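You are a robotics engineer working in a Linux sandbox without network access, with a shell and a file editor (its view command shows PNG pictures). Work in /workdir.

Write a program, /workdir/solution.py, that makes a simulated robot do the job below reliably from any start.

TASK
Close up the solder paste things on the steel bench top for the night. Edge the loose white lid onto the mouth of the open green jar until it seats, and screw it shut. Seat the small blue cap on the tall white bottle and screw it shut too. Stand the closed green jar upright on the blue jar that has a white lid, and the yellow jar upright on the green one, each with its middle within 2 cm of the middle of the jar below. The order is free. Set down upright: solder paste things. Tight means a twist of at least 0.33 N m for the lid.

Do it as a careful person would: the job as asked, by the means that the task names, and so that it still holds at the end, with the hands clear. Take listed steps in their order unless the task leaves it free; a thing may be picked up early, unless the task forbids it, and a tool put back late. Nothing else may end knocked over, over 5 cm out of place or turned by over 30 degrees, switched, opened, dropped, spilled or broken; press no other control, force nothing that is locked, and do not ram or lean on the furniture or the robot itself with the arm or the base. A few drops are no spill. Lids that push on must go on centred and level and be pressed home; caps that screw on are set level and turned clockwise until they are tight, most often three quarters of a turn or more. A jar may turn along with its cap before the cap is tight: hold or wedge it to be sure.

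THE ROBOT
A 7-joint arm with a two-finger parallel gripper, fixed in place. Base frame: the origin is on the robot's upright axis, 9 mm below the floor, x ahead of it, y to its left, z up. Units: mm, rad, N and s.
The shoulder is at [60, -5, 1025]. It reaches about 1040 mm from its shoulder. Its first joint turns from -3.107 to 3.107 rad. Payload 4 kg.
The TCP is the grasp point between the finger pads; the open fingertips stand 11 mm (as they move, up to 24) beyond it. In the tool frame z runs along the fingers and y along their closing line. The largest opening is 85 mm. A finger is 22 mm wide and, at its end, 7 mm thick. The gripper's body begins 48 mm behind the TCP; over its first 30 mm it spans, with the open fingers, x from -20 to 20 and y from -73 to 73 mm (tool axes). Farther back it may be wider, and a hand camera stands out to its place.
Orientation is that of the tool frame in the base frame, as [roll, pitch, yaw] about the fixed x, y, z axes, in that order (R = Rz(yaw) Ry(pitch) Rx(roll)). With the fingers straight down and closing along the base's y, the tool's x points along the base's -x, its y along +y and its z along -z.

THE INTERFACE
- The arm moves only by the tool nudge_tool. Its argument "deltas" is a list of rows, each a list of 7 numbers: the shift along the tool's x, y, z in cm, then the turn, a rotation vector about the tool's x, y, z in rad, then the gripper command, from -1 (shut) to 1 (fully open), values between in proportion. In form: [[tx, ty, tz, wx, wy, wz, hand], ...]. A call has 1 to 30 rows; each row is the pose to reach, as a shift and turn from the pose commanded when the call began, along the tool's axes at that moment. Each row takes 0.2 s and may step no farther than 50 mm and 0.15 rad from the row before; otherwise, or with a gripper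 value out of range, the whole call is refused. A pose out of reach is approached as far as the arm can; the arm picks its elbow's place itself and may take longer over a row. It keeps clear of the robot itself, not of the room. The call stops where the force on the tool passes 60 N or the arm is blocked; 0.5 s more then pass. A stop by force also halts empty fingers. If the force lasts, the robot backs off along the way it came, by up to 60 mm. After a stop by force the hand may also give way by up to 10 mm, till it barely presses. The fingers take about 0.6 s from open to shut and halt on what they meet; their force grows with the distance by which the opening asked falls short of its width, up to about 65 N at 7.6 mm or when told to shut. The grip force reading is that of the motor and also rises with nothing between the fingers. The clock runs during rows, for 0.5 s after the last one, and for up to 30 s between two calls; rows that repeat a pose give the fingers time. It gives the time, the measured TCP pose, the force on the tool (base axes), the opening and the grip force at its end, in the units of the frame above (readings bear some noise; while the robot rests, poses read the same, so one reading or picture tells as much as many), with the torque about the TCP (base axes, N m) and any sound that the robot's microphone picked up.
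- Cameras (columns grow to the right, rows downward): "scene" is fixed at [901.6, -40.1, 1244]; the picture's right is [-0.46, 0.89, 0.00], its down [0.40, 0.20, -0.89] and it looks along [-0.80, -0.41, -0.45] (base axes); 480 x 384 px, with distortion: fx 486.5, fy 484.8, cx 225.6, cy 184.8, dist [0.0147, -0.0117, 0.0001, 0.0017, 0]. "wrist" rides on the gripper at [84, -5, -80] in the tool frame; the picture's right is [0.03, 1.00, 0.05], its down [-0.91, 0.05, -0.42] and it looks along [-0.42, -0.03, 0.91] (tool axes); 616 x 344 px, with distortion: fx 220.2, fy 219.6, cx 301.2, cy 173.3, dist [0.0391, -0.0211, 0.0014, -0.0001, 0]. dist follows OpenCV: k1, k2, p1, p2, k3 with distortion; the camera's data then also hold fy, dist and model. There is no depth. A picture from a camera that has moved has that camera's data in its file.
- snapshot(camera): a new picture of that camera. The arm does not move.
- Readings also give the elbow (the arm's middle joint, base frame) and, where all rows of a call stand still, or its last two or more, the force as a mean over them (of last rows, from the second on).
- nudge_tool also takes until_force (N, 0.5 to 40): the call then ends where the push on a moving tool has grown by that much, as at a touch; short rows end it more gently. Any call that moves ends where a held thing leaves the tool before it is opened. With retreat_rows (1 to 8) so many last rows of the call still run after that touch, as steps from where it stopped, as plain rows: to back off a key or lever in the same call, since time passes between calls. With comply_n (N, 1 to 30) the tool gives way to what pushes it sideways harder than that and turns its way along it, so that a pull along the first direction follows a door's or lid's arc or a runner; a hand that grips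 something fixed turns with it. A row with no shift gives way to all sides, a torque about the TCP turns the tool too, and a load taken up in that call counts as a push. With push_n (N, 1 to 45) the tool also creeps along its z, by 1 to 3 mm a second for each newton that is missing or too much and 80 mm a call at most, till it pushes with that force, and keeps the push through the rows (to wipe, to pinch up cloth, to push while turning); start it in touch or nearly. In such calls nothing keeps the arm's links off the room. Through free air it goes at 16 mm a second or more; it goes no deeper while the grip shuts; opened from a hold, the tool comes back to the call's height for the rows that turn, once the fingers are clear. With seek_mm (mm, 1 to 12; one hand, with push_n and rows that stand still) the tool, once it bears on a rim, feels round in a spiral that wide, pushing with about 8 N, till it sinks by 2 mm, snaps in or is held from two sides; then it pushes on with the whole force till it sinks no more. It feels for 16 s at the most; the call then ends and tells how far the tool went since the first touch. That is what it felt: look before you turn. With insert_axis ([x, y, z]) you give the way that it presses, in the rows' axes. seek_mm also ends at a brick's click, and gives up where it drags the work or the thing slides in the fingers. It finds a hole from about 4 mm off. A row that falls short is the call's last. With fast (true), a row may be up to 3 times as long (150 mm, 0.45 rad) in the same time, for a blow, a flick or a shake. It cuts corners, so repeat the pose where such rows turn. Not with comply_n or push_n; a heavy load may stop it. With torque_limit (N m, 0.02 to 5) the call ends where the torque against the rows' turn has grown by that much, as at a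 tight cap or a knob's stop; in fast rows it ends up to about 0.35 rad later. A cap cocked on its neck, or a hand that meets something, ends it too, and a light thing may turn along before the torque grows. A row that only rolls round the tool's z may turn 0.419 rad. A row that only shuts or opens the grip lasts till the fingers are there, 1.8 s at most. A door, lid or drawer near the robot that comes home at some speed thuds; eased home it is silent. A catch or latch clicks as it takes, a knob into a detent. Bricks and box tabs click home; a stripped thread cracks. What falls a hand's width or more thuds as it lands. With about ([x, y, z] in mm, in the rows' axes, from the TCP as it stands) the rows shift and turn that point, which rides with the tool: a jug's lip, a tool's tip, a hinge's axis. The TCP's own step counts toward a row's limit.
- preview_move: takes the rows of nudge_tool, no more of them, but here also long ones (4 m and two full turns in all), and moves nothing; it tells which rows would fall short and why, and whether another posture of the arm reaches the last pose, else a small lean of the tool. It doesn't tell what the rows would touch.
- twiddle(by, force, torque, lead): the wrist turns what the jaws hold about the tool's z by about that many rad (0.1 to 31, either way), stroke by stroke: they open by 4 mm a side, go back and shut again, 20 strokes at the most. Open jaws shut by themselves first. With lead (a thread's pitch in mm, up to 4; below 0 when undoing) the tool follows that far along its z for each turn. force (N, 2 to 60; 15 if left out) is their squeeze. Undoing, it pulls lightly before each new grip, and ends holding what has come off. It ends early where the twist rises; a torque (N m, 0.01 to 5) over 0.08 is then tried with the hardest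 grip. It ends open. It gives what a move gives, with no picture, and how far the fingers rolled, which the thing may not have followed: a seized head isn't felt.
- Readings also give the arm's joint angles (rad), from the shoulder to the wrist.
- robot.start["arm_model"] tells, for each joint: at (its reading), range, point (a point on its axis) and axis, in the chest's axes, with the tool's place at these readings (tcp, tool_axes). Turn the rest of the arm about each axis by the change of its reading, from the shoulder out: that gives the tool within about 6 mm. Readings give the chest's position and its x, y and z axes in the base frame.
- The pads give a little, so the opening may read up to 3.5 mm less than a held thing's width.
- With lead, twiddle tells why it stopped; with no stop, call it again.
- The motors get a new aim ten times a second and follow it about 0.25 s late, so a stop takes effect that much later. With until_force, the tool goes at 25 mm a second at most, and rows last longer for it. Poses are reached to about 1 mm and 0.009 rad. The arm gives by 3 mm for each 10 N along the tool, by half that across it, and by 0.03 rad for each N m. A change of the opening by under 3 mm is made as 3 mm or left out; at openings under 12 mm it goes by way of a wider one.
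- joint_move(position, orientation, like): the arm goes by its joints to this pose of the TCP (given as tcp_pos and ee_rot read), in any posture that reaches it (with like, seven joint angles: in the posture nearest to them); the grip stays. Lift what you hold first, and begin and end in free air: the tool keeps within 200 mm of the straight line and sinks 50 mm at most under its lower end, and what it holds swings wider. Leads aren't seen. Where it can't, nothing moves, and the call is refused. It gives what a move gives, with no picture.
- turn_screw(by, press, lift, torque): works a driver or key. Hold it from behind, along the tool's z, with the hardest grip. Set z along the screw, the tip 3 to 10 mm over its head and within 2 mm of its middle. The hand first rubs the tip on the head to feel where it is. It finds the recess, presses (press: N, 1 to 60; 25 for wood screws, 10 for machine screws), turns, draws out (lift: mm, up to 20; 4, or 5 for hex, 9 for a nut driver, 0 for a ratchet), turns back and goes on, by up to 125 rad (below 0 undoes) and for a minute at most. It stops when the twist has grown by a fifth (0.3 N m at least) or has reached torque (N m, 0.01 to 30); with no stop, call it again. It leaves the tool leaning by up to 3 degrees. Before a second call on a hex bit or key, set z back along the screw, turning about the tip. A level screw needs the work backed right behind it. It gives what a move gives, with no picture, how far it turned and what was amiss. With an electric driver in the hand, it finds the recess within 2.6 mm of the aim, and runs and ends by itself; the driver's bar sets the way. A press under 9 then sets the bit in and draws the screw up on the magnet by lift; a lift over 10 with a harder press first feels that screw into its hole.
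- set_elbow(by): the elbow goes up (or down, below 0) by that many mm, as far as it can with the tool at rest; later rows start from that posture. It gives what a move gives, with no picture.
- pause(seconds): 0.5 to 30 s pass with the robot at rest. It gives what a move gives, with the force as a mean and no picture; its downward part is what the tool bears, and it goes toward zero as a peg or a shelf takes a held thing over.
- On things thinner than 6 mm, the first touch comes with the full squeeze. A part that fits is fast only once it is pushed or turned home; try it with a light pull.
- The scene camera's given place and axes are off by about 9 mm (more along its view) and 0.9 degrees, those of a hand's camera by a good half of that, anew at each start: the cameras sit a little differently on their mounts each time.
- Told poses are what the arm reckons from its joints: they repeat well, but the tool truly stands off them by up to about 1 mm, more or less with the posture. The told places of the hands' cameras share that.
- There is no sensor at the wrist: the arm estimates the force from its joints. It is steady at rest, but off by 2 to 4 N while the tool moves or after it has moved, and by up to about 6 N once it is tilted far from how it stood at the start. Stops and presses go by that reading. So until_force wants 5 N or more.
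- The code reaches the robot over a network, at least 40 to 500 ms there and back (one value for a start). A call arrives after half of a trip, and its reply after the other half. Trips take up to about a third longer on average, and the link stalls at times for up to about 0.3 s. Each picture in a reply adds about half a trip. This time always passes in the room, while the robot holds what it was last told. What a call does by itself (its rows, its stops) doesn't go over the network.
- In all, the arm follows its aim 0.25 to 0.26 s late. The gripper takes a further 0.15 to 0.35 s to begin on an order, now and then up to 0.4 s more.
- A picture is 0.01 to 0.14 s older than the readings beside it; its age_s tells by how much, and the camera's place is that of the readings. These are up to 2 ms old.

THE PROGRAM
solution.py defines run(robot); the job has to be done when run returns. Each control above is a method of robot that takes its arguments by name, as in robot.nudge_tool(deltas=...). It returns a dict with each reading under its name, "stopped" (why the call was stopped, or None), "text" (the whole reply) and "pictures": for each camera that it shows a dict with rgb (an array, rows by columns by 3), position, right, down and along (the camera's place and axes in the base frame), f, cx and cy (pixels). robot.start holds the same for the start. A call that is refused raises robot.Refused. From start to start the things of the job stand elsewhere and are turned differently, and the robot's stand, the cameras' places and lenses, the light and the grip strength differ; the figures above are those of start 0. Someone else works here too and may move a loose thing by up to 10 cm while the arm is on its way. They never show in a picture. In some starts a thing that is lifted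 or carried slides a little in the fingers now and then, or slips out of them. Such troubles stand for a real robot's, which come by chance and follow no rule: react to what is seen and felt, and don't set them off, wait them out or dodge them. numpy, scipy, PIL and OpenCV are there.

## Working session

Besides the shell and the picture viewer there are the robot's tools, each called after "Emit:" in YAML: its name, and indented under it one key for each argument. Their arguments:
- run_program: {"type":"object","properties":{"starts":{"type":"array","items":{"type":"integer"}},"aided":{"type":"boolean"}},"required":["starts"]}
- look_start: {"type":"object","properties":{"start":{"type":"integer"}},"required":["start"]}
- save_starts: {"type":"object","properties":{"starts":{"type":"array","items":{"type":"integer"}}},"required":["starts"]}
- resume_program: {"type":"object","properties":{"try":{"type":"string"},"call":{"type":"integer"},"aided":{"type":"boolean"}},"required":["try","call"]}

Start 0 reads:
time_s: 0.0
tcp_pos: [437.0, -142.6, 1093.3]
ee_rot: [-3.142, 0.0, -3.141]
force: [0.0, 0.0, 0.0]
torque: [0.0, 0.0, 0.0]
grip_width: 85.1
grasp_force: 0.1
joint angles: [0.052, 0.227, 0.545, 1.473, -0.117, 1.473, -2.649]
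elbow: [157.9, -1.1, 1433.9]
chest position: [-0.0, 0.0, 1024.8]
chest axes: [[1.0, 0.0002, 0.0], [-0.0002, 1.0, 0.0], [0.0, 0.0, 1.0]]
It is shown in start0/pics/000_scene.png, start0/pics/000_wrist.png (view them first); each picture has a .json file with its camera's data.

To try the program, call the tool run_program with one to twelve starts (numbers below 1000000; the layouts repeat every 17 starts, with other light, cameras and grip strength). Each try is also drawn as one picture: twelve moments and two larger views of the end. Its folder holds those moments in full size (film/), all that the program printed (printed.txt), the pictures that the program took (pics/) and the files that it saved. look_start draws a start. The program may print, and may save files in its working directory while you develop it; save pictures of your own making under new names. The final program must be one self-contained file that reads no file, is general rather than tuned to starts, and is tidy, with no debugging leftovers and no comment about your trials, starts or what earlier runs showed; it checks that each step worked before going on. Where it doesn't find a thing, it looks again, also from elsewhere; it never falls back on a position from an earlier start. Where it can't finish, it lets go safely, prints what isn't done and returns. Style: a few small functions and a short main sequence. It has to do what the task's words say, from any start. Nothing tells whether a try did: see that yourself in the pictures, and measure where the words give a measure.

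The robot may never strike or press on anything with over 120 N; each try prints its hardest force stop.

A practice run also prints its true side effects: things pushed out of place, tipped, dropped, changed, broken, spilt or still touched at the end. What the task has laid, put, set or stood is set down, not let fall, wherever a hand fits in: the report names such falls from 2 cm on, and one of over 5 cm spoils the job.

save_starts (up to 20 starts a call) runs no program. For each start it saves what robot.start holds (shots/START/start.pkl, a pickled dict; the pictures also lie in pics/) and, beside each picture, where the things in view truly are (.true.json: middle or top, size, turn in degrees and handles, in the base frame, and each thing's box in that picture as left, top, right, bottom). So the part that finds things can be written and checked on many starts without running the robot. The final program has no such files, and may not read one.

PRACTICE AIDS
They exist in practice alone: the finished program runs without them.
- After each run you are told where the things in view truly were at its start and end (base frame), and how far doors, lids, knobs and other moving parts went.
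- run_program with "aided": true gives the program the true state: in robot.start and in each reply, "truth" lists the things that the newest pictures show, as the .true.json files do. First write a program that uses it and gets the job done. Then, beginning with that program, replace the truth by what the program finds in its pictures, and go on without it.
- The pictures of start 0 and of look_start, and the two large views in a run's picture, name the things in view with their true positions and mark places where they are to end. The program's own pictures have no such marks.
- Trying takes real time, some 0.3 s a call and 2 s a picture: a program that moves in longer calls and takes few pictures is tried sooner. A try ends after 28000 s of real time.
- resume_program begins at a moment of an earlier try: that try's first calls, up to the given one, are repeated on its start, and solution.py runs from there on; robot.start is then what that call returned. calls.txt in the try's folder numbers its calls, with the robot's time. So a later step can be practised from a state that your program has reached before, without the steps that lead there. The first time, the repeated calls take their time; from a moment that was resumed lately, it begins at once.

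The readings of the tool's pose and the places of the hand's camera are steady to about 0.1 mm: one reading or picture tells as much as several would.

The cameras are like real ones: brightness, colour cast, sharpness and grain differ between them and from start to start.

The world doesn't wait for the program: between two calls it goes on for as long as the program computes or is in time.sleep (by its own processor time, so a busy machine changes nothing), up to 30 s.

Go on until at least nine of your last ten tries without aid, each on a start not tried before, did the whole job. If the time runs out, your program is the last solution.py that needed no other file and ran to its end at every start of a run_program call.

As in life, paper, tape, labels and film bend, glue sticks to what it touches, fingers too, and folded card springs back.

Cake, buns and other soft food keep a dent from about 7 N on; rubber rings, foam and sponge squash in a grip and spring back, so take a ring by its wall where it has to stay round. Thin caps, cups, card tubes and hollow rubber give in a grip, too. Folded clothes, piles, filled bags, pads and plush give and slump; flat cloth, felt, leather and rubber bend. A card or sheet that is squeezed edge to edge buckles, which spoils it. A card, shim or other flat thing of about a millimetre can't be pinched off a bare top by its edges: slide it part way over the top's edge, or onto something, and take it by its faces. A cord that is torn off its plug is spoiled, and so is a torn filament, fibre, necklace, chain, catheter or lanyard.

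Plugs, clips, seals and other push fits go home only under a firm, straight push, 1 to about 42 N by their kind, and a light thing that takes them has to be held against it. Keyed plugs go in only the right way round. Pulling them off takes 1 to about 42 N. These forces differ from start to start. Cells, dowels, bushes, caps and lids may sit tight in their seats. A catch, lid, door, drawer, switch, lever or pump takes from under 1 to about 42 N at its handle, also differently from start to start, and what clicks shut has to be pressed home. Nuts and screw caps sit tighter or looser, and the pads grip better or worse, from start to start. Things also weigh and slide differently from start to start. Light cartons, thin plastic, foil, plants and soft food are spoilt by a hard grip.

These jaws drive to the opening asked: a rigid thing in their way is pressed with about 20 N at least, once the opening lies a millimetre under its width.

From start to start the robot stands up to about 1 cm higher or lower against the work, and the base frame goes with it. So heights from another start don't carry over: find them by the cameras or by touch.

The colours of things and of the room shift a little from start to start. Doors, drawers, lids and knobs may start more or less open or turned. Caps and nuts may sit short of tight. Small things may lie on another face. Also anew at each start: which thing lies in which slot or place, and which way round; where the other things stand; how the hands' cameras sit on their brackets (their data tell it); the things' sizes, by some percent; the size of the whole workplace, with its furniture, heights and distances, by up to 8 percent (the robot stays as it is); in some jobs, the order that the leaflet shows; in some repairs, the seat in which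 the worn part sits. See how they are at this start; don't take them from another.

```bash
cd /workdir; ls -laR . | head -50; cat start0/pics/*.json; nproc; free -g; python3 -c "import cv2, scipy, numpy; print(cv2.__version__, scipy.__version__, numpy.__version__)"
```

```text
.:
total 16
drwxr-xr-x  4 agent agent 4096 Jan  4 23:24 .
drwxr-xr-x 22 root  root  4096 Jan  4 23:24 ..
drwxr-xr-x  2 agent agent 4096 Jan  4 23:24 pics
drwxr-xr-x  3 agent agent 4096 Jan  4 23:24 start0

./pics:
total 8
drwxr-xr-x 2 agent agent 4096 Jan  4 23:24 .
drwxr-xr-x 4 agent agent 4096 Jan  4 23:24 ..

./start0:
total 12
drwxr-xr-x 3 agent agent 4096 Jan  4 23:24 .
drwxr-xr-x 4 agent agent 4096 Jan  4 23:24 ..
drwxr-xr-x 2 agent agent 4096 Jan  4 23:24 pics

./start0/pics:
total 600
drwxr-xr-x 2 agent agent   4096 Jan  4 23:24 .
drwxr-xr-x 3 agent agent   4096 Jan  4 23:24 ..
-rw-r--r-- 1 agent agent    274 Jan  1  1970 000_scene.json
-rw-r--r-- 1 agent agent 285211 Jan  1  1970 000_scene.png
-rw-r--r-- 1 agent agent    278 Jan  1  1970 000_wrist.json
-rw-r--r-- 1 agent agent 310519 Jan  1  1970 000_wrist.png
{"position": [901.6, -40.1, 1244.0], "right": [-0.4566, 0.8897, 0.0], "down": [0.3988, 0.2047, -0.8939], "along": [-0.7953, -0.4081, -0.4482], "f": 486.5, "cx": 225.6, "cy": 184.8, "fy": 484.8, "dist": [0.0147, -0.0117, 0.0001, 0.0017, 0], "model": "radial", "age_s": 0.093}{"position": [354.0, -147.8, 1172.0], "right": [-0.0314, 0.9981, -0.0517], "down": [0.9075, 0.0502, 0.4171], "along": [0.4188, -0.0339, -0.9074], "f": 220.2, "cx": 301.2, "cy": 173.3, "fy": 219.6, "dist": [0.0391, -0.0211, 0.0014, -0.0001, 0], "model": "radial", "age_s": 0.055}2
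               total        used        free      shared  buff/cache   available
Mem:               3           0           3           0           0           3
Swap:              0           0           0
4.12.0 1.16.1 2.3.5
```

View /workdir/start0/pics/000_scene.png

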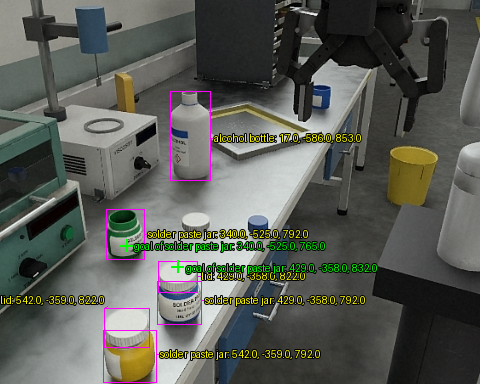

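View /workdir/start0/pics/000_wrist.png

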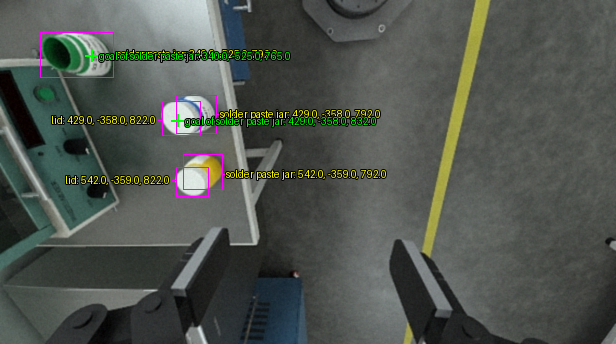

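Emit:
save_starts:
  starts: [0,1,2,3,4,5,6,7,8,9,10,11,12,13,14,15,16,17,18,19]

```text
shots/0: start.pkl, pics/000_scene.true.json, pics/000_wrist.true.json
shots/1: start.pkl, pics/000_scene.true.json, pics/000_wrist.true.json
shots/2: start.pkl, pics/000_scene.true.json, pics/000_wrist.true.json
shots/3: start.pkl, pics/000_scene.true.json, pics/000_wrist.true.json
shots/4: start.pkl, pics/000_scene.true.json, pics/000_wrist.true.json
shots/5: start.pkl, pics/000_scene.true.json, pics/000_wrist.true.json
shots/6: start.pkl, pics/000_scene.true.json, pics/000_wrist.true.json
shots/7: start.pkl, pics/000_scene.true.json, pics/000_wrist.true.json
shots/8: start.pkl, pics/000_scene.true.json, pics/000_wrist.true.json
shots/9: start.pkl, pics/000_scene.true.json, pics/000_wrist.true.json
shots/10: start.pkl, pics/000_scene.true.json, pics/000_wrist.true.json
shots/11: start.pkl, pics/000_scene.true.json, pics/000_wrist.true.json
shots/12: start.pkl, pics/000_scene.true.json, pics/000_wrist.true.json
shots/13: start.pkl, pics/000_scene.true.json, pics/000_wrist.true.json
shots/14: start.pkl, pics/000_scene.true.json, pics/000_wrist.true.json
shots/15: start.pkl, pics/000_scene.true.json, pics/000_wrist.true.json
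shots/16: start.pkl, pics/000_scene.true.json, pics/000_wrist.true.json
shots/17: start.pkl, pics/000_scene.true.json, pics/000_wrist.true.json
shots/18: start.pkl, pics/000_scene.true.json, pics/000_wrist.true.json
shots/19: start.pkl, pics/000_scene.true.json, pics/000_wrist.true.json
```

```bash
cd /workdir; ls -R shots/0; cat shots/0/pics/000_scene.true.json; echo; cat shots/0/pics/000_wrist.true.json; python3 -c "
import pickle
d=pickle.load(open('shots/0/start.pkl','rb'))
for k,v in d.items():
    if k=='pictures':
        for c,p in v.items(): print(c,{a:(b if a!='rgb' else b.shape) for a,b in p.items()})
    else: print(k,v)
"
```

```text
shots/0:
pics
start.pkl

shots/0/pics:
000_scene.json
000_scene.png
000_scene.true.json
000_wrist.json
000_wrist.png
000_wrist.true.json
{"time_s": 0.0, "things": [{"name": "solder paste jar", "centre": [340.0, -525.0, 792.0], "size": [62.0, 62.0, 67.0], "yaw": -172.0, "tilt": 0, "foot_top_z": [758.0, 825.0], "box": [106, 209, 144, 259]}, {"name": "alcohol bottle", "centre": [17.0, -586.0, 853.0], "size": [86.0, 86.0, 189.0], "yaw": 75.0, "tilt": 0, "foot_top_z": [758.0, 947.0], "box": [170, 91, 210, 180]}, {"name": "solder paste jar", "centre": [429.0, -358.0, 792.0], "size": [62.0, 62.0, 67.0], "yaw": 160.0, "tilt": 0, "foot_top_z": [758.0, 825.0], "box": [157, 281, 201, 324]}, {"name": "solder paste jar", "centre": [542.0, -359.0, 792.0], "size": [62.0, 62.0, 67.0], "yaw": -2.0, "tilt": 0, "foot_top_z": [758.0, 825.0], "box": [103, 330, 156, 382]}, {"name": "lid", "centre": [429.0, -358.0, 822.0], "size": [52.0, 52.0, 14.0], "yaw": 160.0, "tilt": 0, "foot_top_z": [815.0, 829.0], "box": [158, 261, 197, 292]}, {"name": "lid", "centre": [542.0, -359.0, 822.0], "size": [52.0, 52.0, 14.0], "yaw": -2.0, "tilt": 0, "foot_top_z": [815.0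, 829.0], "box": [104, 308, 149, 347]}]}
{"time_s": 0.0, "things": [{"name": "solder paste jar", "centre": [340.0, -525.0, 792.0], "size": [62.0, 62.0, 67.0], "yaw": -172.0, "tilt": 0, "foot_top_z": [758.0, 825.0], "box": [40, 32, 113, 77]}, {"name": "alcohol bottle", "centre": [17.0, -586.0, 853.0], "size": [86.0, 86.0, 189.0], "yaw": 75.0, "tilt": 0, "foot_top_z": [758.0, 947.0]}, {"name": "solder paste jar", "centre": [429.0, -358.0, 792.0], "size": [62.0, 62.0, 67.0], "yaw": 160.0, "tilt": 0, "foot_top_z": [758.0, 825.0], "box": [176, 95, 216, 133]}, {"name": "solder paste jar", "centre": [542.0, -359.0, 792.0], "size": [62.0, 62.0, 67.0], "yaw": -2.0, "tilt": 0, "foot_top_z": [758.0, 825.0], "box": [183, 154, 222, 189]}, {"name": "lid", "centre": [429.0, -358.0, 822.0], "size": [52.0, 52.0, 14.0], "yaw": 160.0, "tilt": 0, "foot_top_z": [815.0, 829.0], "box": [162, 101, 200, 135]}, {"name": "lid", "centre": [542.0, -359.0, 822.0], "size": [52.0, 52.0, 14.0], "yaw": -2.0, "tilt": 0, "foot_top_z": [815.0, 829.0], "box": [176, 167, 208, 196]}]}stopped None
text time_s: 0.0
tcp_pos: [437.0, -142.6, 1093.3]
ee_rot: [-3.142, 0.0, -3.141]
force: [0.0, 0.0, 0.0]
torque: [0.0, 0.0, 0.0]
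grip_width: 85.1
grasp_force: 0.1
joint angles: [0.052, 0.227, 0.545, 1.473, -0.117, 1.473, -2.649]
elbow: [157.9, -1.1, 1433.9]
chest position: [-0.0, 0.0, 1024.8]
chest axes: [[1.0, 0.0002, 0.0], [-0.0002, 1.0, 0.0], [0.0, 0.0, 1.0]]
time_s 0.0
tcp_pos [437.0, -142.6, 1093.3]
ee_rot [-3.142, 0.0, -3.141]
force [0.0, 0.0, 0.0]
torque [0.0, 0.0, 0.0]
grip_width 85.1
grasp_force 0.1
joint angles [0.052, 0.227, 0.545, 1.473, -0.117, 1.473, -2.649]
elbow [157.9, -1.1, 1433.9]
chest position [-0.0, 0.0, 1024.8]
chest axes [[1.0, 0.0002, 0.0], [-0.0002, 1.0, 0.0], [0.0, 0.0, 1.0]]
scene {'position': array([ 901.6,  -40.1, 1244. ]), 'right': array([-0.4566,  0.8897,  0.    ]), 'down': array([ 0.3988,  0.2047, -0.8939]), 'along': array([-0.7953, -0.4081, -0.4482]), 'f': 486.5, 'cx': 225.6, 'cy': 184.8, 'fy': 484.8, 'dist': array([ 0.0147, -0.0117,  0.0001,  0.0017,  0.    ]), 'model': 'radial', 'age_s': 0.093, 'rgb': (384, 480, 3)}
wrist {'position': array([ 354. , -147.8, 1172. ]), 'right': array([-0.0314,  0.9981, -0.0517]), 'down': array([0.9075, 0.0502, 0.4171]), 'along': array([ 0.4188, -0.0339, -0.9074]), 'f': 220.2, 'cx': 301.2, 'cy': 173.3, 'fy': 219.6, 'dist': array([ 0.0391, -0.0211,  0.0014, -0.0001,  0.    ]), 'model': 'radial', 'age_s': 0.055, 'rgb': (344, 616, 3)}
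arm_model {'at': [0.05236, 0.22689, 0.54384, 1.47376, -0.11746, 1.47288, -2.65011], 'range': [[-3.05433, 3.05433], [-2.19911, 2.19911], [-3.05433, 3.05433], [0.03491, 2.53073], [-3.05433, 3.05433], [-2.04204, 2.04204], [-3.05433, 3.05433]], 'point': [[60.0, 0.0, -128.4], [60.3, -5.4, 0.0], [107.9, -9.3, 205.0], [158.1, -1.2, 409.2], [343.9, -93.4, 388.2], [436.9, -143.0, 377.9], [437.1, -142.9, 210.5]], 'axis': [[0.0, 0.0, 1.0], [-0.0524, 0.9986, 0.0], [-0.2246, -0.0118, -0.9744], [0.4586, 0.881, -0.1164], [-0.8775, 0.4697, 0.0972], [0.4719, 0.8817, 0.0002], [-0.0006, 0.0001, 1.0]], 'slides': [False, False, False, False, False, False, False], 'tcp': [437.2, -142.9, 68.4], 'tool_axes': [[-1.0, 0.0, -0.0006], [0.0, 1.0, -0.0001], [0.0006, -0.0001, -1.0]]}
```

```bash
cd /workdir; cat > ov.py <<'E'
import pickle,json,numpy as np,cv2
for s in range(20):
    d=pickle.load(open(f'shots/{s}/start.pkl','rb'))
    print(s,d['tcp_pos'],d['ee_rot'],d['chest position'],'cam',d['pictures']['scene']['position'],d['pictures']['scene']['along'], d['joint angles'])
    for t in json.load(open(f'shots/{s}/pics/000_scene.true.json'))['things']:
        print('    ',t['name'],t['centre'],t['size'],t['foot_top_z'],t['tilt'],t.get('box'))
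for g in range(0,20,4):
    ims=[]
    for s in range(g,g+4):
        d=pickle.load(open(f'shots/{s}/start.pkl','rb'))
        im=cv2.resize(d['pictures']['scene']['rgb'][...,::-1],None,fx=1.7,fy=1.7,interpolation=cv2.INTER_CUBIC)
        cv2.putText(im,str(s),(5,25),0,1,(0,0,255),2)
        ims.append(im)
    cv2.imwrite(f'pics/ov{g}.png',np.vstack([np.hstack(ims[:2]),np.hstack(ims[2:])]))
E
python3 ov.py
```

```text
0 [437.0, -142.6, 1093.3] [-3.142, 0.0, -3.141] [-0.0, 0.0, 1024.8] cam [ 901.6  -40.1 1244. ] [-0.7953 -0.4081 -0.4482] [0.052, 0.227, 0.545, 1.473, -0.117, 1.473, -2.649]
     solder paste jar [340.0, -525.0, 792.0] [62.0, 62.0, 67.0] [758.0, 825.0] 0 [106, 209, 144, 259]
     alcohol bottle [17.0, -586.0, 853.0] [86.0, 86.0, 189.0] [758.0, 947.0] 0 [170, 91, 210, 180]
     solder paste jar [429.0, -358.0, 792.0] [62.0, 62.0, 67.0] [758.0, 825.0] 0 [157, 281, 201, 324]
     solder paste jar [542.0, -359.0, 792.0] [62.0, 62.0, 67.0] [758.0, 825.0] 0 [103, 330, 156, 382]
     lid [429.0, -358.0, 822.0] [52.0, 52.0, 14.0] [815.0, 829.0] 0 [158, 261, 197, 292]
     lid [542.0, -359.0, 822.0] [52.0, 52.0, 14.0] [815.0, 829.0] 0 [104, 308, 149, 347]
1 [231.3, -297.4, 1158.5] [-3.14, 0.0, 3.14] [-0.1, 0.2, 1024.8] cam [ 189.9   -2.5 1791.7] [ 0.1625 -0.2397 -0.9572] [-1.051, 0.07, 0.002, 1.426, 0.0, 1.646, -2.091]
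     solder paste jar [520.0, -217.0, 801.0] [63.0, 63.0, 69.0] [766.0, 835.0] 0 [160, 149, 189, 181]
     alcohol bottle [202.0, -328.0, 862.0] [87.0, 87.0, 192.0] [766.0, 959.0] 0 [296, 164, 346, 220]
     solder paste jar [526.0, -72.0, 801.0] [63.0, 63.0, 69.0] [766.0, 835.0] 0 [120, 200, 151, 230]
     solder paste jar [637.0, 4.0, 801.0] [63.0, 63.0, 69.0] [766.0, 835.0] 0 [61, 200, 93, 231]
     lid [344.0, -215.0, 777.0] [38.0, 38.0, 21.0] [766.0, 787.0] 0 [228, 199, 245, 217]Traceback (most recent call last):
  File "/workdir/ov.py", line 6, in <module>
    print('    ',t['name'],t['centre'],t['size'],t['foot_top_z'],t['tilt'],t.get('box'))
                                       ~^^^^^^^^
KeyError: 'size'
```

View /workdir/pics/ov0.png

```text
The path /workdir/pics/ov0.png does not exist. Please provide a valid path.
```

```bash
cd /workdir; sed -i "s/print('    ',t\['name'\].*/print('    ',*[v for k,v in t.items() if k not in ('yaw','tilt')])/" ov.py; python3 ov.py; cat shots/1/pics/000_scene.true.json
```

```text
0 [437.0, -142.6, 1093.3] [-3.142, 0.0, -3.141] [-0.0, 0.0, 1024.8] cam [ 901.6  -40.1 1244. ] [-0.7953 -0.4081 -0.4482] [0.052, 0.227, 0.545, 1.473, -0.117, 1.473, -2.649]
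     solder paste jar [340.0, -525.0, 792.0] [62.0, 62.0, 67.0] [758.0, 825.0] [106, 209, 144, 259]
     alcohol bottle [17.0, -586.0, 853.0] [86.0, 86.0, 189.0] [758.0, 947.0] [170, 91, 210, 180]
     solder paste jar [429.0, -358.0, 792.0] [62.0, 62.0, 67.0] [758.0, 825.0] [157, 281, 201, 324]
     solder paste jar [542.0, -359.0, 792.0] [62.0, 62.0, 67.0] [758.0, 825.0] [103, 330, 156, 382]
     lid [429.0, -358.0, 822.0] [52.0, 52.0, 14.0] [815.0, 829.0] [158, 261, 197, 292]
     lid [542.0, -359.0, 822.0] [52.0, 52.0, 14.0] [815.0, 829.0] [104, 308, 149, 347]
1 [231.3, -297.4, 1158.5] [-3.14, 0.0, 3.14] [-0.1, 0.2, 1024.8] cam [ 189.9   -2.5 1791.7] [ 0.1625 -0.2397 -0.9572] [-1.051, 0.07, 0.002, 1.426, 0.0, 1.646, -2.091]
     solder paste jar [520.0, -217.0, 801.0] [63.0, 63.0, 69.0] [766.0, 835.0] [160, 149, 189, 181]
     alcohol bottle [202.0, -328.0, 862.0] [87.0, 87.0, 192.0] [766.0, 959.0] [296, 164, 346, 220]
     solder paste jar [526.0, -72.0, 801.0] [63.0, 63.0, 69.0] [766.0, 835.0] [120, 200, 151, 230]
     solder paste jar [637.0, 4.0, 801.0] [63.0, 63.0, 69.0] [766.0, 835.0] [61, 200, 93, 231]
     lid [344.0, -215.0, 777.0] [38.0, 38.0, 21.0] [766.0, 787.0] [228, 199, 245, 217]
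     viscometer spindle [554.0, -492.0, 1001.0] turns [0.0, 0.0, 1.0] [554.0, -492.0, 1052.0] 0.0 [0.0, 360.0] [222, 13, 229, 25]
     viscometer head [586.0, -526.0, 1092.0] [[511.0, -536.0, 1090.0]] slides [0.0, 0.0, -1.0] 0.0 [0.0, 53.0] [209, -6, 239, 13]
     lid [456.0, -300.0, 773.0] [53.0, 53.0, 14.0] [766.0, 781.0] [206, 143, 229, 166]
2 [446.3, -111.5, 1130.3] [-3.141, 0.0, -3.142] [-0.1, 0.0, 1024.8] cam [ 369.   476.  1499.6] [ 0.1158 -0.7397 -0.6629] [0.136, 0.22, 0.557, 1.365, -0.115, 1.588, -2.735]
     solder paste jar [414.0, -301.0, 801.0] [64.0, 64.0, 70.0] [766.0, 836.0] [271, 181, 305, 225]
     alcohol bottle [428.0, -567.0, 864.0] [89.0, 89.0, 196.0] [766.0, 962.0] [273, 60, 316, 148]
     solder paste jar [585.0, -63.0, 801.0] [64.0, 64.0, 70.0] [766.0, 836.0] [153, 276, 193, 314]
     solder paste jar [670.0, 38.0, 801.0] [64.0, 64.0, 70.0] [766.0, 836.0] [80, 316, 126, 360]
     lid [585.0, -63.0, 832.0] [54.0, 54.0, 15.0] [825.0, 839.0] [153, 259, 187, 290]
     lid [388.0, -216.0, 777.0] [39.0, 39.0, 21.0] [766.0, 788.0] [287, 232, 308, 255]
     lid [509.0, -273.0, 773.0] [54.0, 54.0, 15.0] [766.0, 781.0] [224, 205, 252, 229]
     lid [670.0, 38.0, 832.0] [54.0, 54.0, 15.0] [825.0, 839.0] [78, 301, 117, 337]
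     paste mixer start button [708.0, -183.0, 817.0] [[704.0, -181.0, 817.0]] slides [0.76, -0.65, 0.0] -0.0 [0.0, 4.0] [118, 217, 130, 229]
     viscometer spindle [607.0, -505.0, 1006.0] turns [0.0, 0.0, 1.0] [607.0, -505.0, 1057.0] 0.0 [0.0, 360.0] [205, 33, 211, 64]
3 [376.0, -264.3, 1136.1] [3.142, 0.0, 3.14] [0.0, -0.0, 1024.8] cam [ 427.9  520.9 1447.8] [ 0.0233 -0.8579 -0.5133] [-0.452, 0.234, 0.335, 1.309, -0.077, 1.611, -2.367]
     solder paste jar [549.0, -444.0, 854.0] [68.0, 68.0, 74.0] [817.0, 891.0] [186, 171, 218, 212]
     alcohol bottle [234.0, -374.0, 921.0] [94.0, 94.0, 208.0] [817.0, 1025.0] [326, 131, 382, 237]
     solder paste jar [559.0, -156.0, 854.0] [68.0, 68.0, 74.0] [817.0, 891.0] [159, 265, 200, 304]
     solder paste jar [646.0, -58.0, 854.0] [68.0, 68.0, 74.0] [817.0, 891.0] [93, 303, 140, 348]
     lid [355.0, -315.0, 828.0] [41.0, 41.0, 23.0] [817.0, 840.0] [282, 226, 303, 247]
     lid [559.0, -156.0, 887.0] [58.0, 57.0, 15.0] [879.0, 895.0] [161, 248, 196, 276]
     lid [470.0, -378.0, 825.0] [58.0, 57.0, 15.0] [817.0, 832.0] [223, 209, 250, 230]
     viscometer spindle [607.0, -574.0, 1071.0] turns [0.0, 0.0, 1.0] [607.0, -574.0, 1126.0] 0.0 [0.0, 360.0] [175, 55, 181, 88]
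     viscometer power switch [537.0, -509.0, 864.0] [[531.0, -503.0, 864.0]] turns [0.73, -0.68, 0.0] [546.0, -517.0, 864.0] 0.0 [0.0, 90.0] [202, 165, 220, 180]
     lid [646.0, -58.0, 887.0] [58.0, 57.0, 15.0] [879.0, 895.0] [93, 285, 133, 318]
     viscometer head [643.0, -611.0, 1169.0] [[562.0, -623.0, 1167.0]] slides [0.0, 0.0, -1.0] 0.0 [0.0, 58.0] [117, 2, 213, 56]
     paste mixer start button [729.0, -238.0, 871.0] [[726.0, -235.0, 871.0]] slides [0.73, -0.68, 0.0] -0.0 [0.0, 4.0] [88, 233, 101, 246]
4 [108.1, -447.2, 1065.2] [-3.14, 0.0, -3.141] [0.1, 0.1, 1024.8] cam [ 640.9  415.8 1293.6] [-0.3579 -0.8634 -0.3556] [-1.197, 0.342, 0.393, 1.398, -0.129, 1.426, -1.555]
     solder paste jar [344.0, -590.0, 767.0] [61.0, 61.0, 67.0] [734.0, 801.0] [177, 225, 205, 262]
     alcohol bottle [144.0, -668.0, 828.0] [85.0, 85.0, 187.0] [734.0, 921.0] [241, 154, 276, 234]
     solder paste jar [390.0, -484.0, 767.0] [61.0, 61.0, 67.0] [734.0, 801.0] [169, 260, 201, 291]
     solder paste jar [504.0, -516.0, 767.0] [61.0, 61.0, 67.0] [734.0, 801.0] [109, 264, 142, 296]
     lid [150.0, -414.0, 744.0] [37.0, 37.0, 20.0] [734.0, 754.0] [298, 263, 316, 281]
     viscometer spindle [-23.0, -741.0, 963.0] turns [0.0, 0.0, 1.0] [-23.0, -741.0, 1012.0] 0.0 [0.0, 360.0] [303, 116, 308, 135]
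     lid [184.0, -554.0, 741.0] [52.0, 52.0, 14.0] [734.0, 748.0] [251, 240, 274, 256]
     viscometer head [-29.0, -786.0, 1051.0] [[-82.0, -735.0, 1049.0]] slides [0.0, 0.0, -1.0] 0.0 [0.0, 52.0] [277, 73, 335, 109]
     viscometer power switch [-14.0, -654.0, 777.0] [[-13.0, -647.0, 777.0]] turns [-0.1, -1.0, 0.0] [-15.0, -665.0, 777.0] 0.0 [0.0, 90.0] [310, 197, 325, 210]
     paste mixer start button [285.0, -643.0, 782.0] [[285.0, -639.0, 782.0]] slides [-0.1, -1.0, 0.0] -0.0 [0.0, 4.0] [203, 219, 212, 229]
     lid [390.0, -484.0, 797.0] [52.0, 52.0, 14.0] [790.0, 804.0] [171, 248, 198, 267]
     paste mixer lid [365.0, -780.0, 928.0] [[379.0, -635.0, 865.0]] turns [1.0, -0.1, 0.0] [349.0, -944.0, 966.0] -0.0 [0.0, 85.0] [94, 117, 226, 206]
     paste mixer time dial [378.0, -646.0, 777.0] [[379.0, -638.0, 777.0]] turns [-0.1, -1.0, 0.0] [377.0, -657.0, 777.0] 0.0 [0.0, 180.0] [162, 225, 177, 239]
5 [-130.2, -353.2, 1130.6] [-3.14, -0.002, 3.14] [0.0, 0.1, 1025.0] cam [  48.3 -497.9 1494.1] [-0.1339  0.1629 -0.9775] [-1.766, 0.208, 0.393, 1.365, -0.079, 1.583, -0.991]
     solder paste jar [283.0, -563.0, 805.0] [63.0, 63.0, 69.0] [770.0, 839.0] [280, 294, 303, 322]
     alcohol bottle [-16.0, -560.0, 867.0] [88.0, 88.0, 194.0] [770.0, 964.0] [194, 224, 231, 258]
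     solder paste jar [315.0, -457.0, 805.0] [63.0, 63.0, 69.0] [770.0, 839.0] [308, 273, 331, 298]
     solder paste jar [436.0, -436.0, 805.0] [63.0, 63.0, 69.0] [770.0, 839.0] [344, 294, 368, 321]
     lid [42.0, -426.0, 781.0] [38.0, 38.0, 21.0] [770.0, 791.0] [252, 214, 264, 226]
6 [360.2, -108.4, 1195.1] [-3.141, 0.0, -3.142] [0.0, 0.2, 1024.8] cam [ 653.9   64.4 1678.4] [-0.4767 -0.4357 -0.7635] [-0.019, 0.016, 0.344, 1.367, -0.005, 1.759, -2.78]
     solder paste jar [371.0, -526.0, 905.0] [71.0, 71.0, 78.0] [866.0, 944.0] [120, 180, 154, 223]
     alcohol bottle [26.0, -441.0, 975.0] [99.0, 99.0, 218.0] [866.0, 1084.0] [245, 75, 284, 160]
     solder paste jar [429.0, -331.0, 905.0] [71.0, 71.0, 78.0] [866.0, 944.0] [156, 258, 194, 294]
     solder paste jar [574.0, -332.0, 905.0] [71.0, 71.0, 78.0] [866.0, 944.0] [94, 305, 138, 348]
     lid [429.0, -331.0, 939.0] [60.0, 60.0, 16.0] [931.0, 947.0] [156, 246, 188, 277]
     lid [574.0, -332.0, 939.0] [60.0, 60.0, 16.0] [931.0, 947.0] [91, 296, 129, 332]
     lid [135.0, -326.0, 878.0] [43.0, 43.0, 24.0] [866.0, 890.0]
7 [372.4, -52.2, 1175.0] [3.141, 0.0, 3.14] [-0.1, -0.1, 1024.6] cam [1110.1  466.7 2126.5] [-0.4483 -0.4673 -0.762 ] [-2.178, -0.469, -1.243, 1.41, -0.464, 1.861, -2.314]
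     solder paste jar [532.0, -407.0, 821.0] [64.0, 64.0, 70.0] [786.0, 857.0] [162, 186, 185, 214]
     alcohol bottle [338.0, -497.0, 885.0] [89.0, 89.0, 197.0] [786.0, 983.0] [187, 111, 217, 168]
     solder paste jar [533.0, -213.0, 821.0] [64.0, 64.0, 70.0] [786.0, 857.0] [205, 234, 227, 255]
     solder paste jar [622.0, -139.0, 821.0] [64.0, 64.0, 70.0] [786.0, 857.0] [198, 270, 222, 290]
     lid [533.0, -213.0, 853.0] [55.0, 54.0, 15.0] [845.0, 860.0] [205, 223, 225, 242]
     lid [622.0, -139.0, 853.0] [55.0, 54.0, 15.0] [845.0, 860.0] [199, 259, 220, 278]
8 [440.8, -242.4, 1064.7] [3.141, 0.0, 3.141] [0.1, -0.1, 1024.8] cam [1010.4  556.2 1806.4] [-0.5177 -0.6416 -0.566 ] [-0.169, 0.367, 0.595, 1.396, -0.204, 1.44, -2.381]
     solder paste jar [274.0, -588.0, 775.0] [62.0, 62.0, 67.0] [742.0, 809.0] [182, 220, 202, 247]
     alcohol bottle [35.0, -526.0, 836.0] [86.0, 86.0, 189.0] [742.0, 931.0] [248, 173, 276, 231]
     solder paste jar [373.0, -522.0, 775.0] [62.0, 62.0, 67.0] [742.0, 809.0] [166, 250, 187, 271]
     solder paste jar [502.0, -526.0, 775.0] [62.0, 62.0, 67.0] [742.0, 809.0] [128, 266, 150, 288]
     lid [373.0, -522.0, 805.0] [52.0, 52.0, 14.0] [798.0, 812.0] [168, 241, 185, 255]
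     lid [502.0, -526.0, 805.0] [52.0, 52.0, 14.0] [798.0, 812.0] [128, 257, 147, 272]
9 [386.5, -249.4, 1167.7] [3.141, 0.0, -3.14] [-0.0, 0.1, 1024.8] cam [ 379.   258.4 1583.6] [-0.1101 -0.7566 -0.6445] [-0.463, 0.237, 0.272, 1.201, -0.065, 1.712, -2.423]
     solder paste jar [357.0, -497.0, 881.0] [70.0, 70.0, 76.0] [843.0, 919.0] [171, 205, 207, 253]
     alcohol bottle [-2.0, -459.0, 950.0] [97.0, 97.0, 213.0] [843.0, 1057.0] [340, 148, 403, 254]
     solder paste jar [426.0, -368.0, 881.0] [70.0, 70.0, 76.0] [843.0, 919.0] [136, 270, 177, 309]
     solder paste jar [556.0, -374.0, 881.0] [70.0, 70.0, 76.0] [843.0, 919.0] [61, 273, 106, 315]
     lid [426.0, -368.0, 915.0] [59.0, 59.0, 16.0] [907.0, 923.0] [137, 253, 172, 284]
     lid [556.0, -374.0, 915.0] [59.0, 59.0, 16.0] [907.0, 923.0] [61, 258, 97, 290]
     lid [162.0, -375.0, 855.0] [42.0, 42.0, 23.0] [843.0, 866.0] [285, 261, 308, 285]
     paste mixer start button [441.0, -571.0, 898.0] [[441.0, -566.0, 898.0]] slides [0.1, -0.99, 0.0] -0.0 [0.0, 4.0] [140, 198, 151, 208]
     paste mixer time dial [546.0, -552.0, 892.0] [[545.0, -543.0, 892.0]] turns [0.1, -0.99, 0.0] [547.0, -564.0, 892.0] 0.0 [0.0, 180.0] [85, 205, 103, 224]
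     lid [217.0, -513.0, 851.0] [59.0, 59.0, 16.0] [843.0, 859.0] [241, 215, 270, 239]
10 [382.8, -169.0, 1155.6] [3.14, 0.002, -3.141] [0.0, 0.1, 1024.6] cam [  55.   640.5 1410. ] [ 0.3869 -0.7465 -0.5414] [0.005, 0.122, 0.585, 1.395, -0.07, 1.644, -2.573]
     solder paste jar [604.0, -138.0, 872.0] [68.0, 68.0, 75.0] [835.0, 909.0] [206, 171, 220, 189]
     alcohol bottle [297.0, -502.0, 939.0] [95.0, 95.0, 209.0] [835.0, 1044.0] [283, 136, 304, 175]
     solder paste jar [661.0, -2.0, 872.0] [68.0, 68.0, 75.0] [835.0, 909.0] [179, 186, 195, 200]
     solder paste jar [748.0, 63.0, 872.0] [68.0, 68.0, 75.0] [835.0, 909.0] [154, 186, 171, 201]
     lid [432.0, -173.0, 846.0] [41.0, 41.0, 23.0] [835.0, 857.0] [242, 186, 250, 194]
     lid [561.0, -251.0, 842.0] [58.0, 58.0, 16.0] [835.0, 850.0] [226, 174, 237, 182]
     lid [661.0, -2.0, 905.0] [58.0, 58.0, 16.0] [897.0, 913.0] [179, 179, 192, 188]
     paste mixer start button [703.0, -225.0, 888.0] [[700.0, -222.0, 888.0]] slides [0.69, -0.72, 0.0] -0.0 [0.0, 4.0]
     viscometer spindle [562.0, -557.0, 1091.0] turns [0.0, 0.0, 1.0] [562.0, -557.0, 1145.0] 0.0 [0.0, 360.0]
     viscometer power switch [495.0, -487.0, 882.0] [[489.0, -481.0, 882.0]] turns [0.69, -0.72, 0.0] [503.0, -496.0, 882.0] 0.0 [0.0, 90.0] [257, 155, 262, 161]
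11 [275.0, -256.4, 1151.5] [-3.141, 0.0, 3.141] [-0.0, 0.1, 1024.6] cam [ 490.3  631.1 1468.9] [-0.001  -0.8322 -0.5545] [-0.867, 0.049, 0.01, 1.471, 0.0, 1.621, -2.264]
     solder paste jar [717.0, -277.0, 868.0] [69.0, 69.0, 75.0] [830.0, 905.0] [130, 166, 163, 207]
     alcohol bottle [350.0, -417.0, 935.0] [95.0, 95.0, 210.0] [830.0, 1040.0] [282, 90, 326, 179]
     solder paste jar [653.0, 13.0, 868.0] [69.0, 69.0, 75.0] [830.0, 905.0] [132, 266, 172, 304]
     solder paste jar [756.0, 128.0, 868.0] [69.0, 69.0, 75.0] [830.0, 905.0] [48, 313, 99, 361]
     lid [463.0, -178.0, 842.0] [42.0, 42.0, 23.0] [830.0, 853.0] [247, 214, 268, 234]
     viscometer power switch [588.0, -402.0, 878.0] [[581.0, -397.0, 878.0]] turns [0.79, -0.62, 0.0] [597.0, -410.0, 878.0] 0.0 [0.0, 90.0] [199, 149, 216, 162]
     viscometer spindle [664.0, -462.0, 1087.0] turns [0.0, 0.0, 1.0] [664.0, -462.0, 1142.0] 0.0 [0.0, 360.0] [170, 46, 177, 77]
     lid [595.0, -235.0, 838.0] [58.0, 58.0, 16.0] [830.0, 846.0] [185, 198, 212, 219]
12 [200.6, -318.4, 1152.2] [3.142, 0.0, 3.142] [-0.0, -0.1, 1024.9] cam [ 386.   443.  1494.6] [ 0.0342 -0.8036 -0.5941] [-1.154, 0.08, 0.007, 1.435, 0.0, 1.627, -1.983]
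     solder paste jar [488.0, -274.0, 868.0] [69.0, 69.0, 75.0] [830.0, 905.0] [177, 216, 216, 268]
     alcohol bottle [318.0, -435.0, 936.0] [96.0, 96.0, 211.0] [830.0, 1041.0] [264, 113, 316, 221]
     solder paste jar [572.0, -145.0, 868.0] [69.0, 69.0, 75.0] [830.0, 905.0] [113, 279, 158, 322]
     solder paste jar [676.0, -57.0, 868.0] [69.0, 69.0, 75.0] [830.0, 905.0] [28, 315, 81, 366]
     lid [325.0, -301.0, 841.0] [42.0, 42.0, 23.0] [830.0, 853.0] [273, 234, 297, 258]
     lid [467.0, -376.0, 838.0] [59.0, 58.0, 16.0] [830.0, 846.0] [199, 209, 228, 232]
     viscometer power switch [462.0, -537.0, 878.0] [[456.0, -531.0, 878.0]] turns [0.65, -0.76, 0.0] [470.0, -547.0, 878.0] 0.0 [0.0, 90.0] [213, 152, 231, 169]
     viscometer spindle [525.0, -612.0, 1088.0] turns [0.0, 0.0, 1.0] [525.0, -612.0, 1144.0] 0.0 [0.0, 360.0] [189, 33, 196, 67]
13 [285.0, -245.2, 1225.2] [-3.141, 0.0, -3.142] [0.1, -0.1, 1024.8] cam [ 662.8   80.5 1429.9] [-0.5439 -0.6373 -0.5459] [-0.438, 0.07, 0.443, 1.216, -0.031, 1.864, -2.271]
     solder paste jar [292.0, -652.0, 892.0] [70.0, 70.0, 77.0] [853.0, 930.0] [143, 183, 173, 227]
     alcohol bottle [25.0, -599.0, 961.0] [98.0, 98.0, 216.0] [853.0, 1069.0] [241, 104, 284, 198]
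     solder paste jar [381.0, -378.0, 892.0] [70.0, 70.0, 77.0] [853.0, 930.0] [172, 281, 214, 322]
     solder paste jar [522.0, -385.0, 892.0] [70.0, 70.0, 77.0] [853.0, 930.0] [91, 316, 141, 366]
     lid [381.0, -378.0, 926.0] [60.0, 59.0, 16.0] [918.0, 934.0] [173, 262, 210, 294]
     lid [522.0, -385.0, 926.0] [60.0, 59.0, 16.0] [918.0, 934.0] [91, 299, 133, 336]
     lid [118.0, -372.0, 865.0] [43.0, 43.0, 23.0] [853.0, 877.0] [290, 233, 312, 255]
14 [367.1, -82.6, 1212.8] [3.141, -0.002, 3.14] [-0.2, 0.2, 1024.7] cam [ 713.1  367.5 1645.9] [-0.3342 -0.5767 -0.7455] [0.021, 0.024, 0.302, 1.3, -0.009, 1.819, -2.864]
     solder paste jar [585.0, -272.0, 885.0] [70.0, 70.0, 77.0] [847.0, 924.0] [130, 184, 163, 223]
     alcohol bottle [268.0, -355.0, 955.0] [98.0, 98.0, 216.0] [847.0, 1063.0] [222, 78, 260, 158]
     solder paste jar [565.0, -99.0, 885.0] [70.0, 70.0, 77.0] [847.0, 924.0] [169, 242, 203, 275]
     solder paste jar [666.0, -1.0, 885.0] [70.0, 70.0, 77.0] [847.0, 924.0] [142, 298, 181, 338]
     lid [565.0, -99.0, 920.0] [60.0, 60.0, 16.0] [912.0, 928.0] [169, 230, 198, 258]
     lid [337.0, -256.0, 859.0] [43.0, 43.0, 24.0] [847.0, 870.0] [229, 167, 246, 185]
     lid [666.0, -1.0, 920.0] [60.0, 60.0, 16.0] [912.0, 928.0] [141, 288, 175, 321]
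     lid [482.0, -329.0, 855.0] [60.0, 60.0, 16.0] [847.0, 863.0] [163, 170, 187, 191]
15 [375.5, -28.8, 1135.5] [3.142, 0.0, 3.14] [-0.1, 0.0, 1024.8] cam [ 521.9  466.1 1448.5] [-0.1029 -0.7996 -0.5916] [1.77, -0.49, 1.227, 1.593, 0.464, 1.709, 2.625]
     solder paste jar [612.0, -218.0, 854.0] [68.0, 68.0, 74.0] [816.0, 891.0] [136, 221, 173, 268]
     alcohol bottle [410.0, -498.0, 921.0] [94.0, 94.0, 208.0] [816.0, 1025.0] [218, 97, 259, 185]
     solder paste jar [522.0, -99.0, 854.0] [68.0, 68.0, 74.0] [816.0, 891.0] [183, 274, 223, 311]
     solder paste jar [626.0, 14.0, 854.0] [68.0, 68.0, 74.0] [816.0, 891.0] [116, 329, 164, 377]
     lid [522.0, -99.0, 887.0] [58.0, 57.0, 15.0] [879.0, 894.0] [184, 257, 218, 287]
     lid [626.0, 14.0, 887.0] [58.0, 57.0, 15.0] [879.0, 894.0] [116, 312, 156, 350]
     lid [303.0, -256.0, 828.0] [41.0, 41.0, 23.0] [816.0, 839.0] [291, 219, 311, 239]
     lid [454.0, -331.0, 824.0] [58.0, 57.0, 15.0] [816.0, 832.0] [215, 204, 241, 225]
     paste mixer start button [695.0, -173.0, 870.0] [[691.0, -170.0, 870.0]] slides [0.76, -0.65, 0.0] -0.0 [0.0, 4.0] [102, 251, 114, 264]
16 [375.7, -24.4, 1162.4] [-3.142, 0.0, -3.141] [0.2, 0.0, 1024.7] cam [-332.1 -444.  1824.4] [ 0.6425  0.0682 -0.7632] [1.869, -0.555, 1.161, 1.506, 0.525, 1.838, 2.524]
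     solder paste jar [558.0, -327.0, 801.0] [62.0, 62.0, 68.0] [767.0, 835.0] [218, 166, 242, 198]
     alcohol bottle [287.0, -500.0, 863.0] [87.0, 87.0, 191.0] [767.0, 958.0] [272, 229, 316, 299]
     solder paste jar [533.0, -173.0, 801.0] [62.0, 62.0, 68.0] [767.0, 835.0] [159, 178, 184, 200]
     solder paste jar [632.0, -118.0, 801.0] [62.0, 62.0, 68.0] [767.0, 835.0] [147, 149, 171, 171]
     lid [533.0, -173.0, 831.0] [53.0, 53.0, 14.0] [824.0, 838.0] [159, 167, 180, 186]
     lid [632.0, -118.0, 831.0] [53.0, 53.0, 14.0] [824.0, 838.0] [147, 139, 167, 156]
17 [41.2, -373.9, 1152.1] [3.142, 0.0, -3.141] [0.0, -0.2, 1024.7] cam [ 541.   -20.4 1615.5] [-0.3813 -0.4298 -0.8185] [-1.299, 0.143, 0.396, 1.372, -0.054, 1.637, -1.454]
     solder paste jar [340.0, -525.0, 792.0] [62.0, 62.0, 67.0] [758.0, 825.0] [159, 205, 187, 238]
     alcohol bottle [17.0, -586.0, 853.0] [86.0, 86.0, 189.0] [758.0, 947.0] [238, 90, 272, 158]
     solder paste jar [429.0, -358.0, 792.0] [62.0, 62.0, 67.0] [758.0, 825.0] [169, 284, 200, 314]
     solder paste jar [542.0, -359.0, 792.0] [62.0, 62.0, 67.0] [758.0, 825.0] [122, 317, 157, 352]
     lid [174.0, -348.0, 768.0] [37.0, 37.0, 21.0] [758.0, 779.0] [266, 223, 282, 241]
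     viscometer spindle [114.0, -748.0, 989.0] turns [0.0, 0.0, 1.0] [114.0, -748.0, 1039.0] 0.0 [0.0, 360.0] [178, 56, 184, 75]
     lid [215.0, -458.0, 765.0] [52.0, 52.0, 14.0] [758.0, 772.0] [220, 204, 241, 225]
     viscometer head [116.0, -794.0, 1079.0] [[54.0, -753.0, 1076.0]] slides [0.0, 0.0, -1.0] 0.0 [0.0, 52.0] [121, -1, 207, 56]
18 [374.7, 26.0, 1170.0] [-3.142, -0.002, -3.141] [0.0, 0.0, 1024.8] cam [-767.  -589.2 2013. ] [ 0.697   0.2594 -0.6685] [2.054, -0.572, 1.141, 1.48, 0.541, 1.878, 2.339]
     solder paste jar [520.0, -217.0, 801.0] [63.0, 63.0, 69.0] [766.0, 835.0] [263, 182, 282, 207]
     alcohol bottle [202.0, -328.0, 862.0] [87.0, 87.0, 192.0] [766.0, 959.0] [259, 230, 291, 289]
     solder paste jar [526.0, -72.0, 801.0] [63.0, 63.0, 69.0] [766.0, 835.0] [225, 179, 242, 196]
     solder paste jar [637.0, 4.0, 801.0] [63.0, 63.0, 69.0] [766.0, 835.0] [217, 156, 234, 172]
     lid [526.0, -72.0, 831.0] [53.0, 53.0, 14.0] [824.0, 838.0] [226, 170, 241, 183]
     lid [637.0, 4.0, 831.0] [53.0, 53.0, 14.0] [824.0, 838.0] [218, 147, 233, 160]
19 [448.5, -101.9, 1143.3] [-3.141, 0.0, -3.14] [0.1, 0.1, 1024.8] cam [ 313.2  347.7 1627.7] [ 0.1872 -0.6145 -0.7664] [0.162, 0.22, 0.562, 1.325, -0.117, 1.63, -2.759]
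     solder paste jar [414.0, -301.0, 801.0] [64.0, 64.0, 70.0] [766.0, 836.0] [270, 198, 297, 233]
     alcohol bottle [428.0, -567.0, 864.0] [89.0, 89.0, 196.0] [766.0, 962.0] [284, 90, 322, 162]
     solder paste jar [585.0, -63.0, 801.0] [64.0, 64.0, 70.0] [766.0, 836.0] [165, 272, 197, 301]
     solder paste jar [670.0, 38.0, 801.0] [64.0, 64.0, 70.0] [766.0, 836.0] [106, 299, 142, 334]
     lid [585.0, -63.0, 832.0] [54.0, 54.0, 15.0] [825.0, 839.0] [165, 261, 192, 286]
     lid [388.0, -216.0, 777.0] [39.0, 39.0, 21.0] [766.0, 788.0] [277, 242, 295, 261]
     lid [670.0, 38.0, 832.0] [54.0, 54.0, 15.0] [825.0, 839.0] [105, 291, 134, 319]
     lid [509.0, -273.0, 773.0] [54.0, 54.0, 15.0] [766.0, 781.0] [232, 212, 254, 232]
     paste mixer start button [708.0, -183.0, 817.0] [[704.0, -181.0, 817.0]] slides [0.76, -0.65, 0.0] -0.0 [0.0, 4.0] [146, 217, 156, 226]
{"time_s": 0.0, "things": [{"name": "solder paste jar", "centre": [520.0, -217.0, 801.0], "size": [63.0, 63.0, 69.0], "yaw": -92.0, "tilt": 0, "foot_top_z": [766.0, 835.0], "box": [160, 149, 189, 181]}, {"name": "alcohol bottle", "centre": [202.0, -328.0, 862.0], "size": [87.0, 87.0, 192.0], "yaw": -114.0, "tilt": 0, "foot_top_z": [766.0, 959.0], "box": [296, 164, 346, 220]}, {"name": "solder paste jar", "centre": [526.0, -72.0, 801.0], "size": [63.0, 63.0, 69.0], "yaw": -138.0, "tilt": 0, "foot_top_z": [766.0, 835.0], "box": [120, 200, 151, 230]}, {"name": "solder paste jar", "centre": [637.0, 4.0, 801.0], "size": [63.0, 63.0, 69.0], "yaw": 63.0, "tilt": 0, "foot_top_z": [766.0, 835.0], "box": [61, 200, 93, 231]}, {"name": "lid", "centre": [344.0, -215.0, 777.0], "size": [38.0, 38.0, 21.0], "yaw": 93.0, "tilt": 0, "foot_top_z": [766.0, 787.0], "box": [228, 199, 245, 217]}, {"name": "viscometer spindle", "centre":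 [554.0, -492.0, 1001.0], "moves": "turns", "axis": [0.0, 0.0, 1.0], "pivot": [554.0, -492.0, 1052.0], "now": 0.0, "shut_open": [0.0, 360.0], "box": [222, 13, 229, 25]}, {"name": "viscometer head", "centre": [586.0, -526.0, 1092.0], "handles": [[511.0, -536.0, 1090.0]], "moves": "slides", "axis": [0.0, 0.0, -1.0], "now": 0.0, "shut_open": [0.0, 53.0], "box": [209, -6, 239, 13]}, {"name": "lid", "centre": [456.0, -300.0, 773.0], "size": [53.0, 53.0, 14.0], "yaw": 95.0, "tilt": 0, "foot_top_z": [766.0, 781.0], "box": [206, 143, 229, 166]}]}
```

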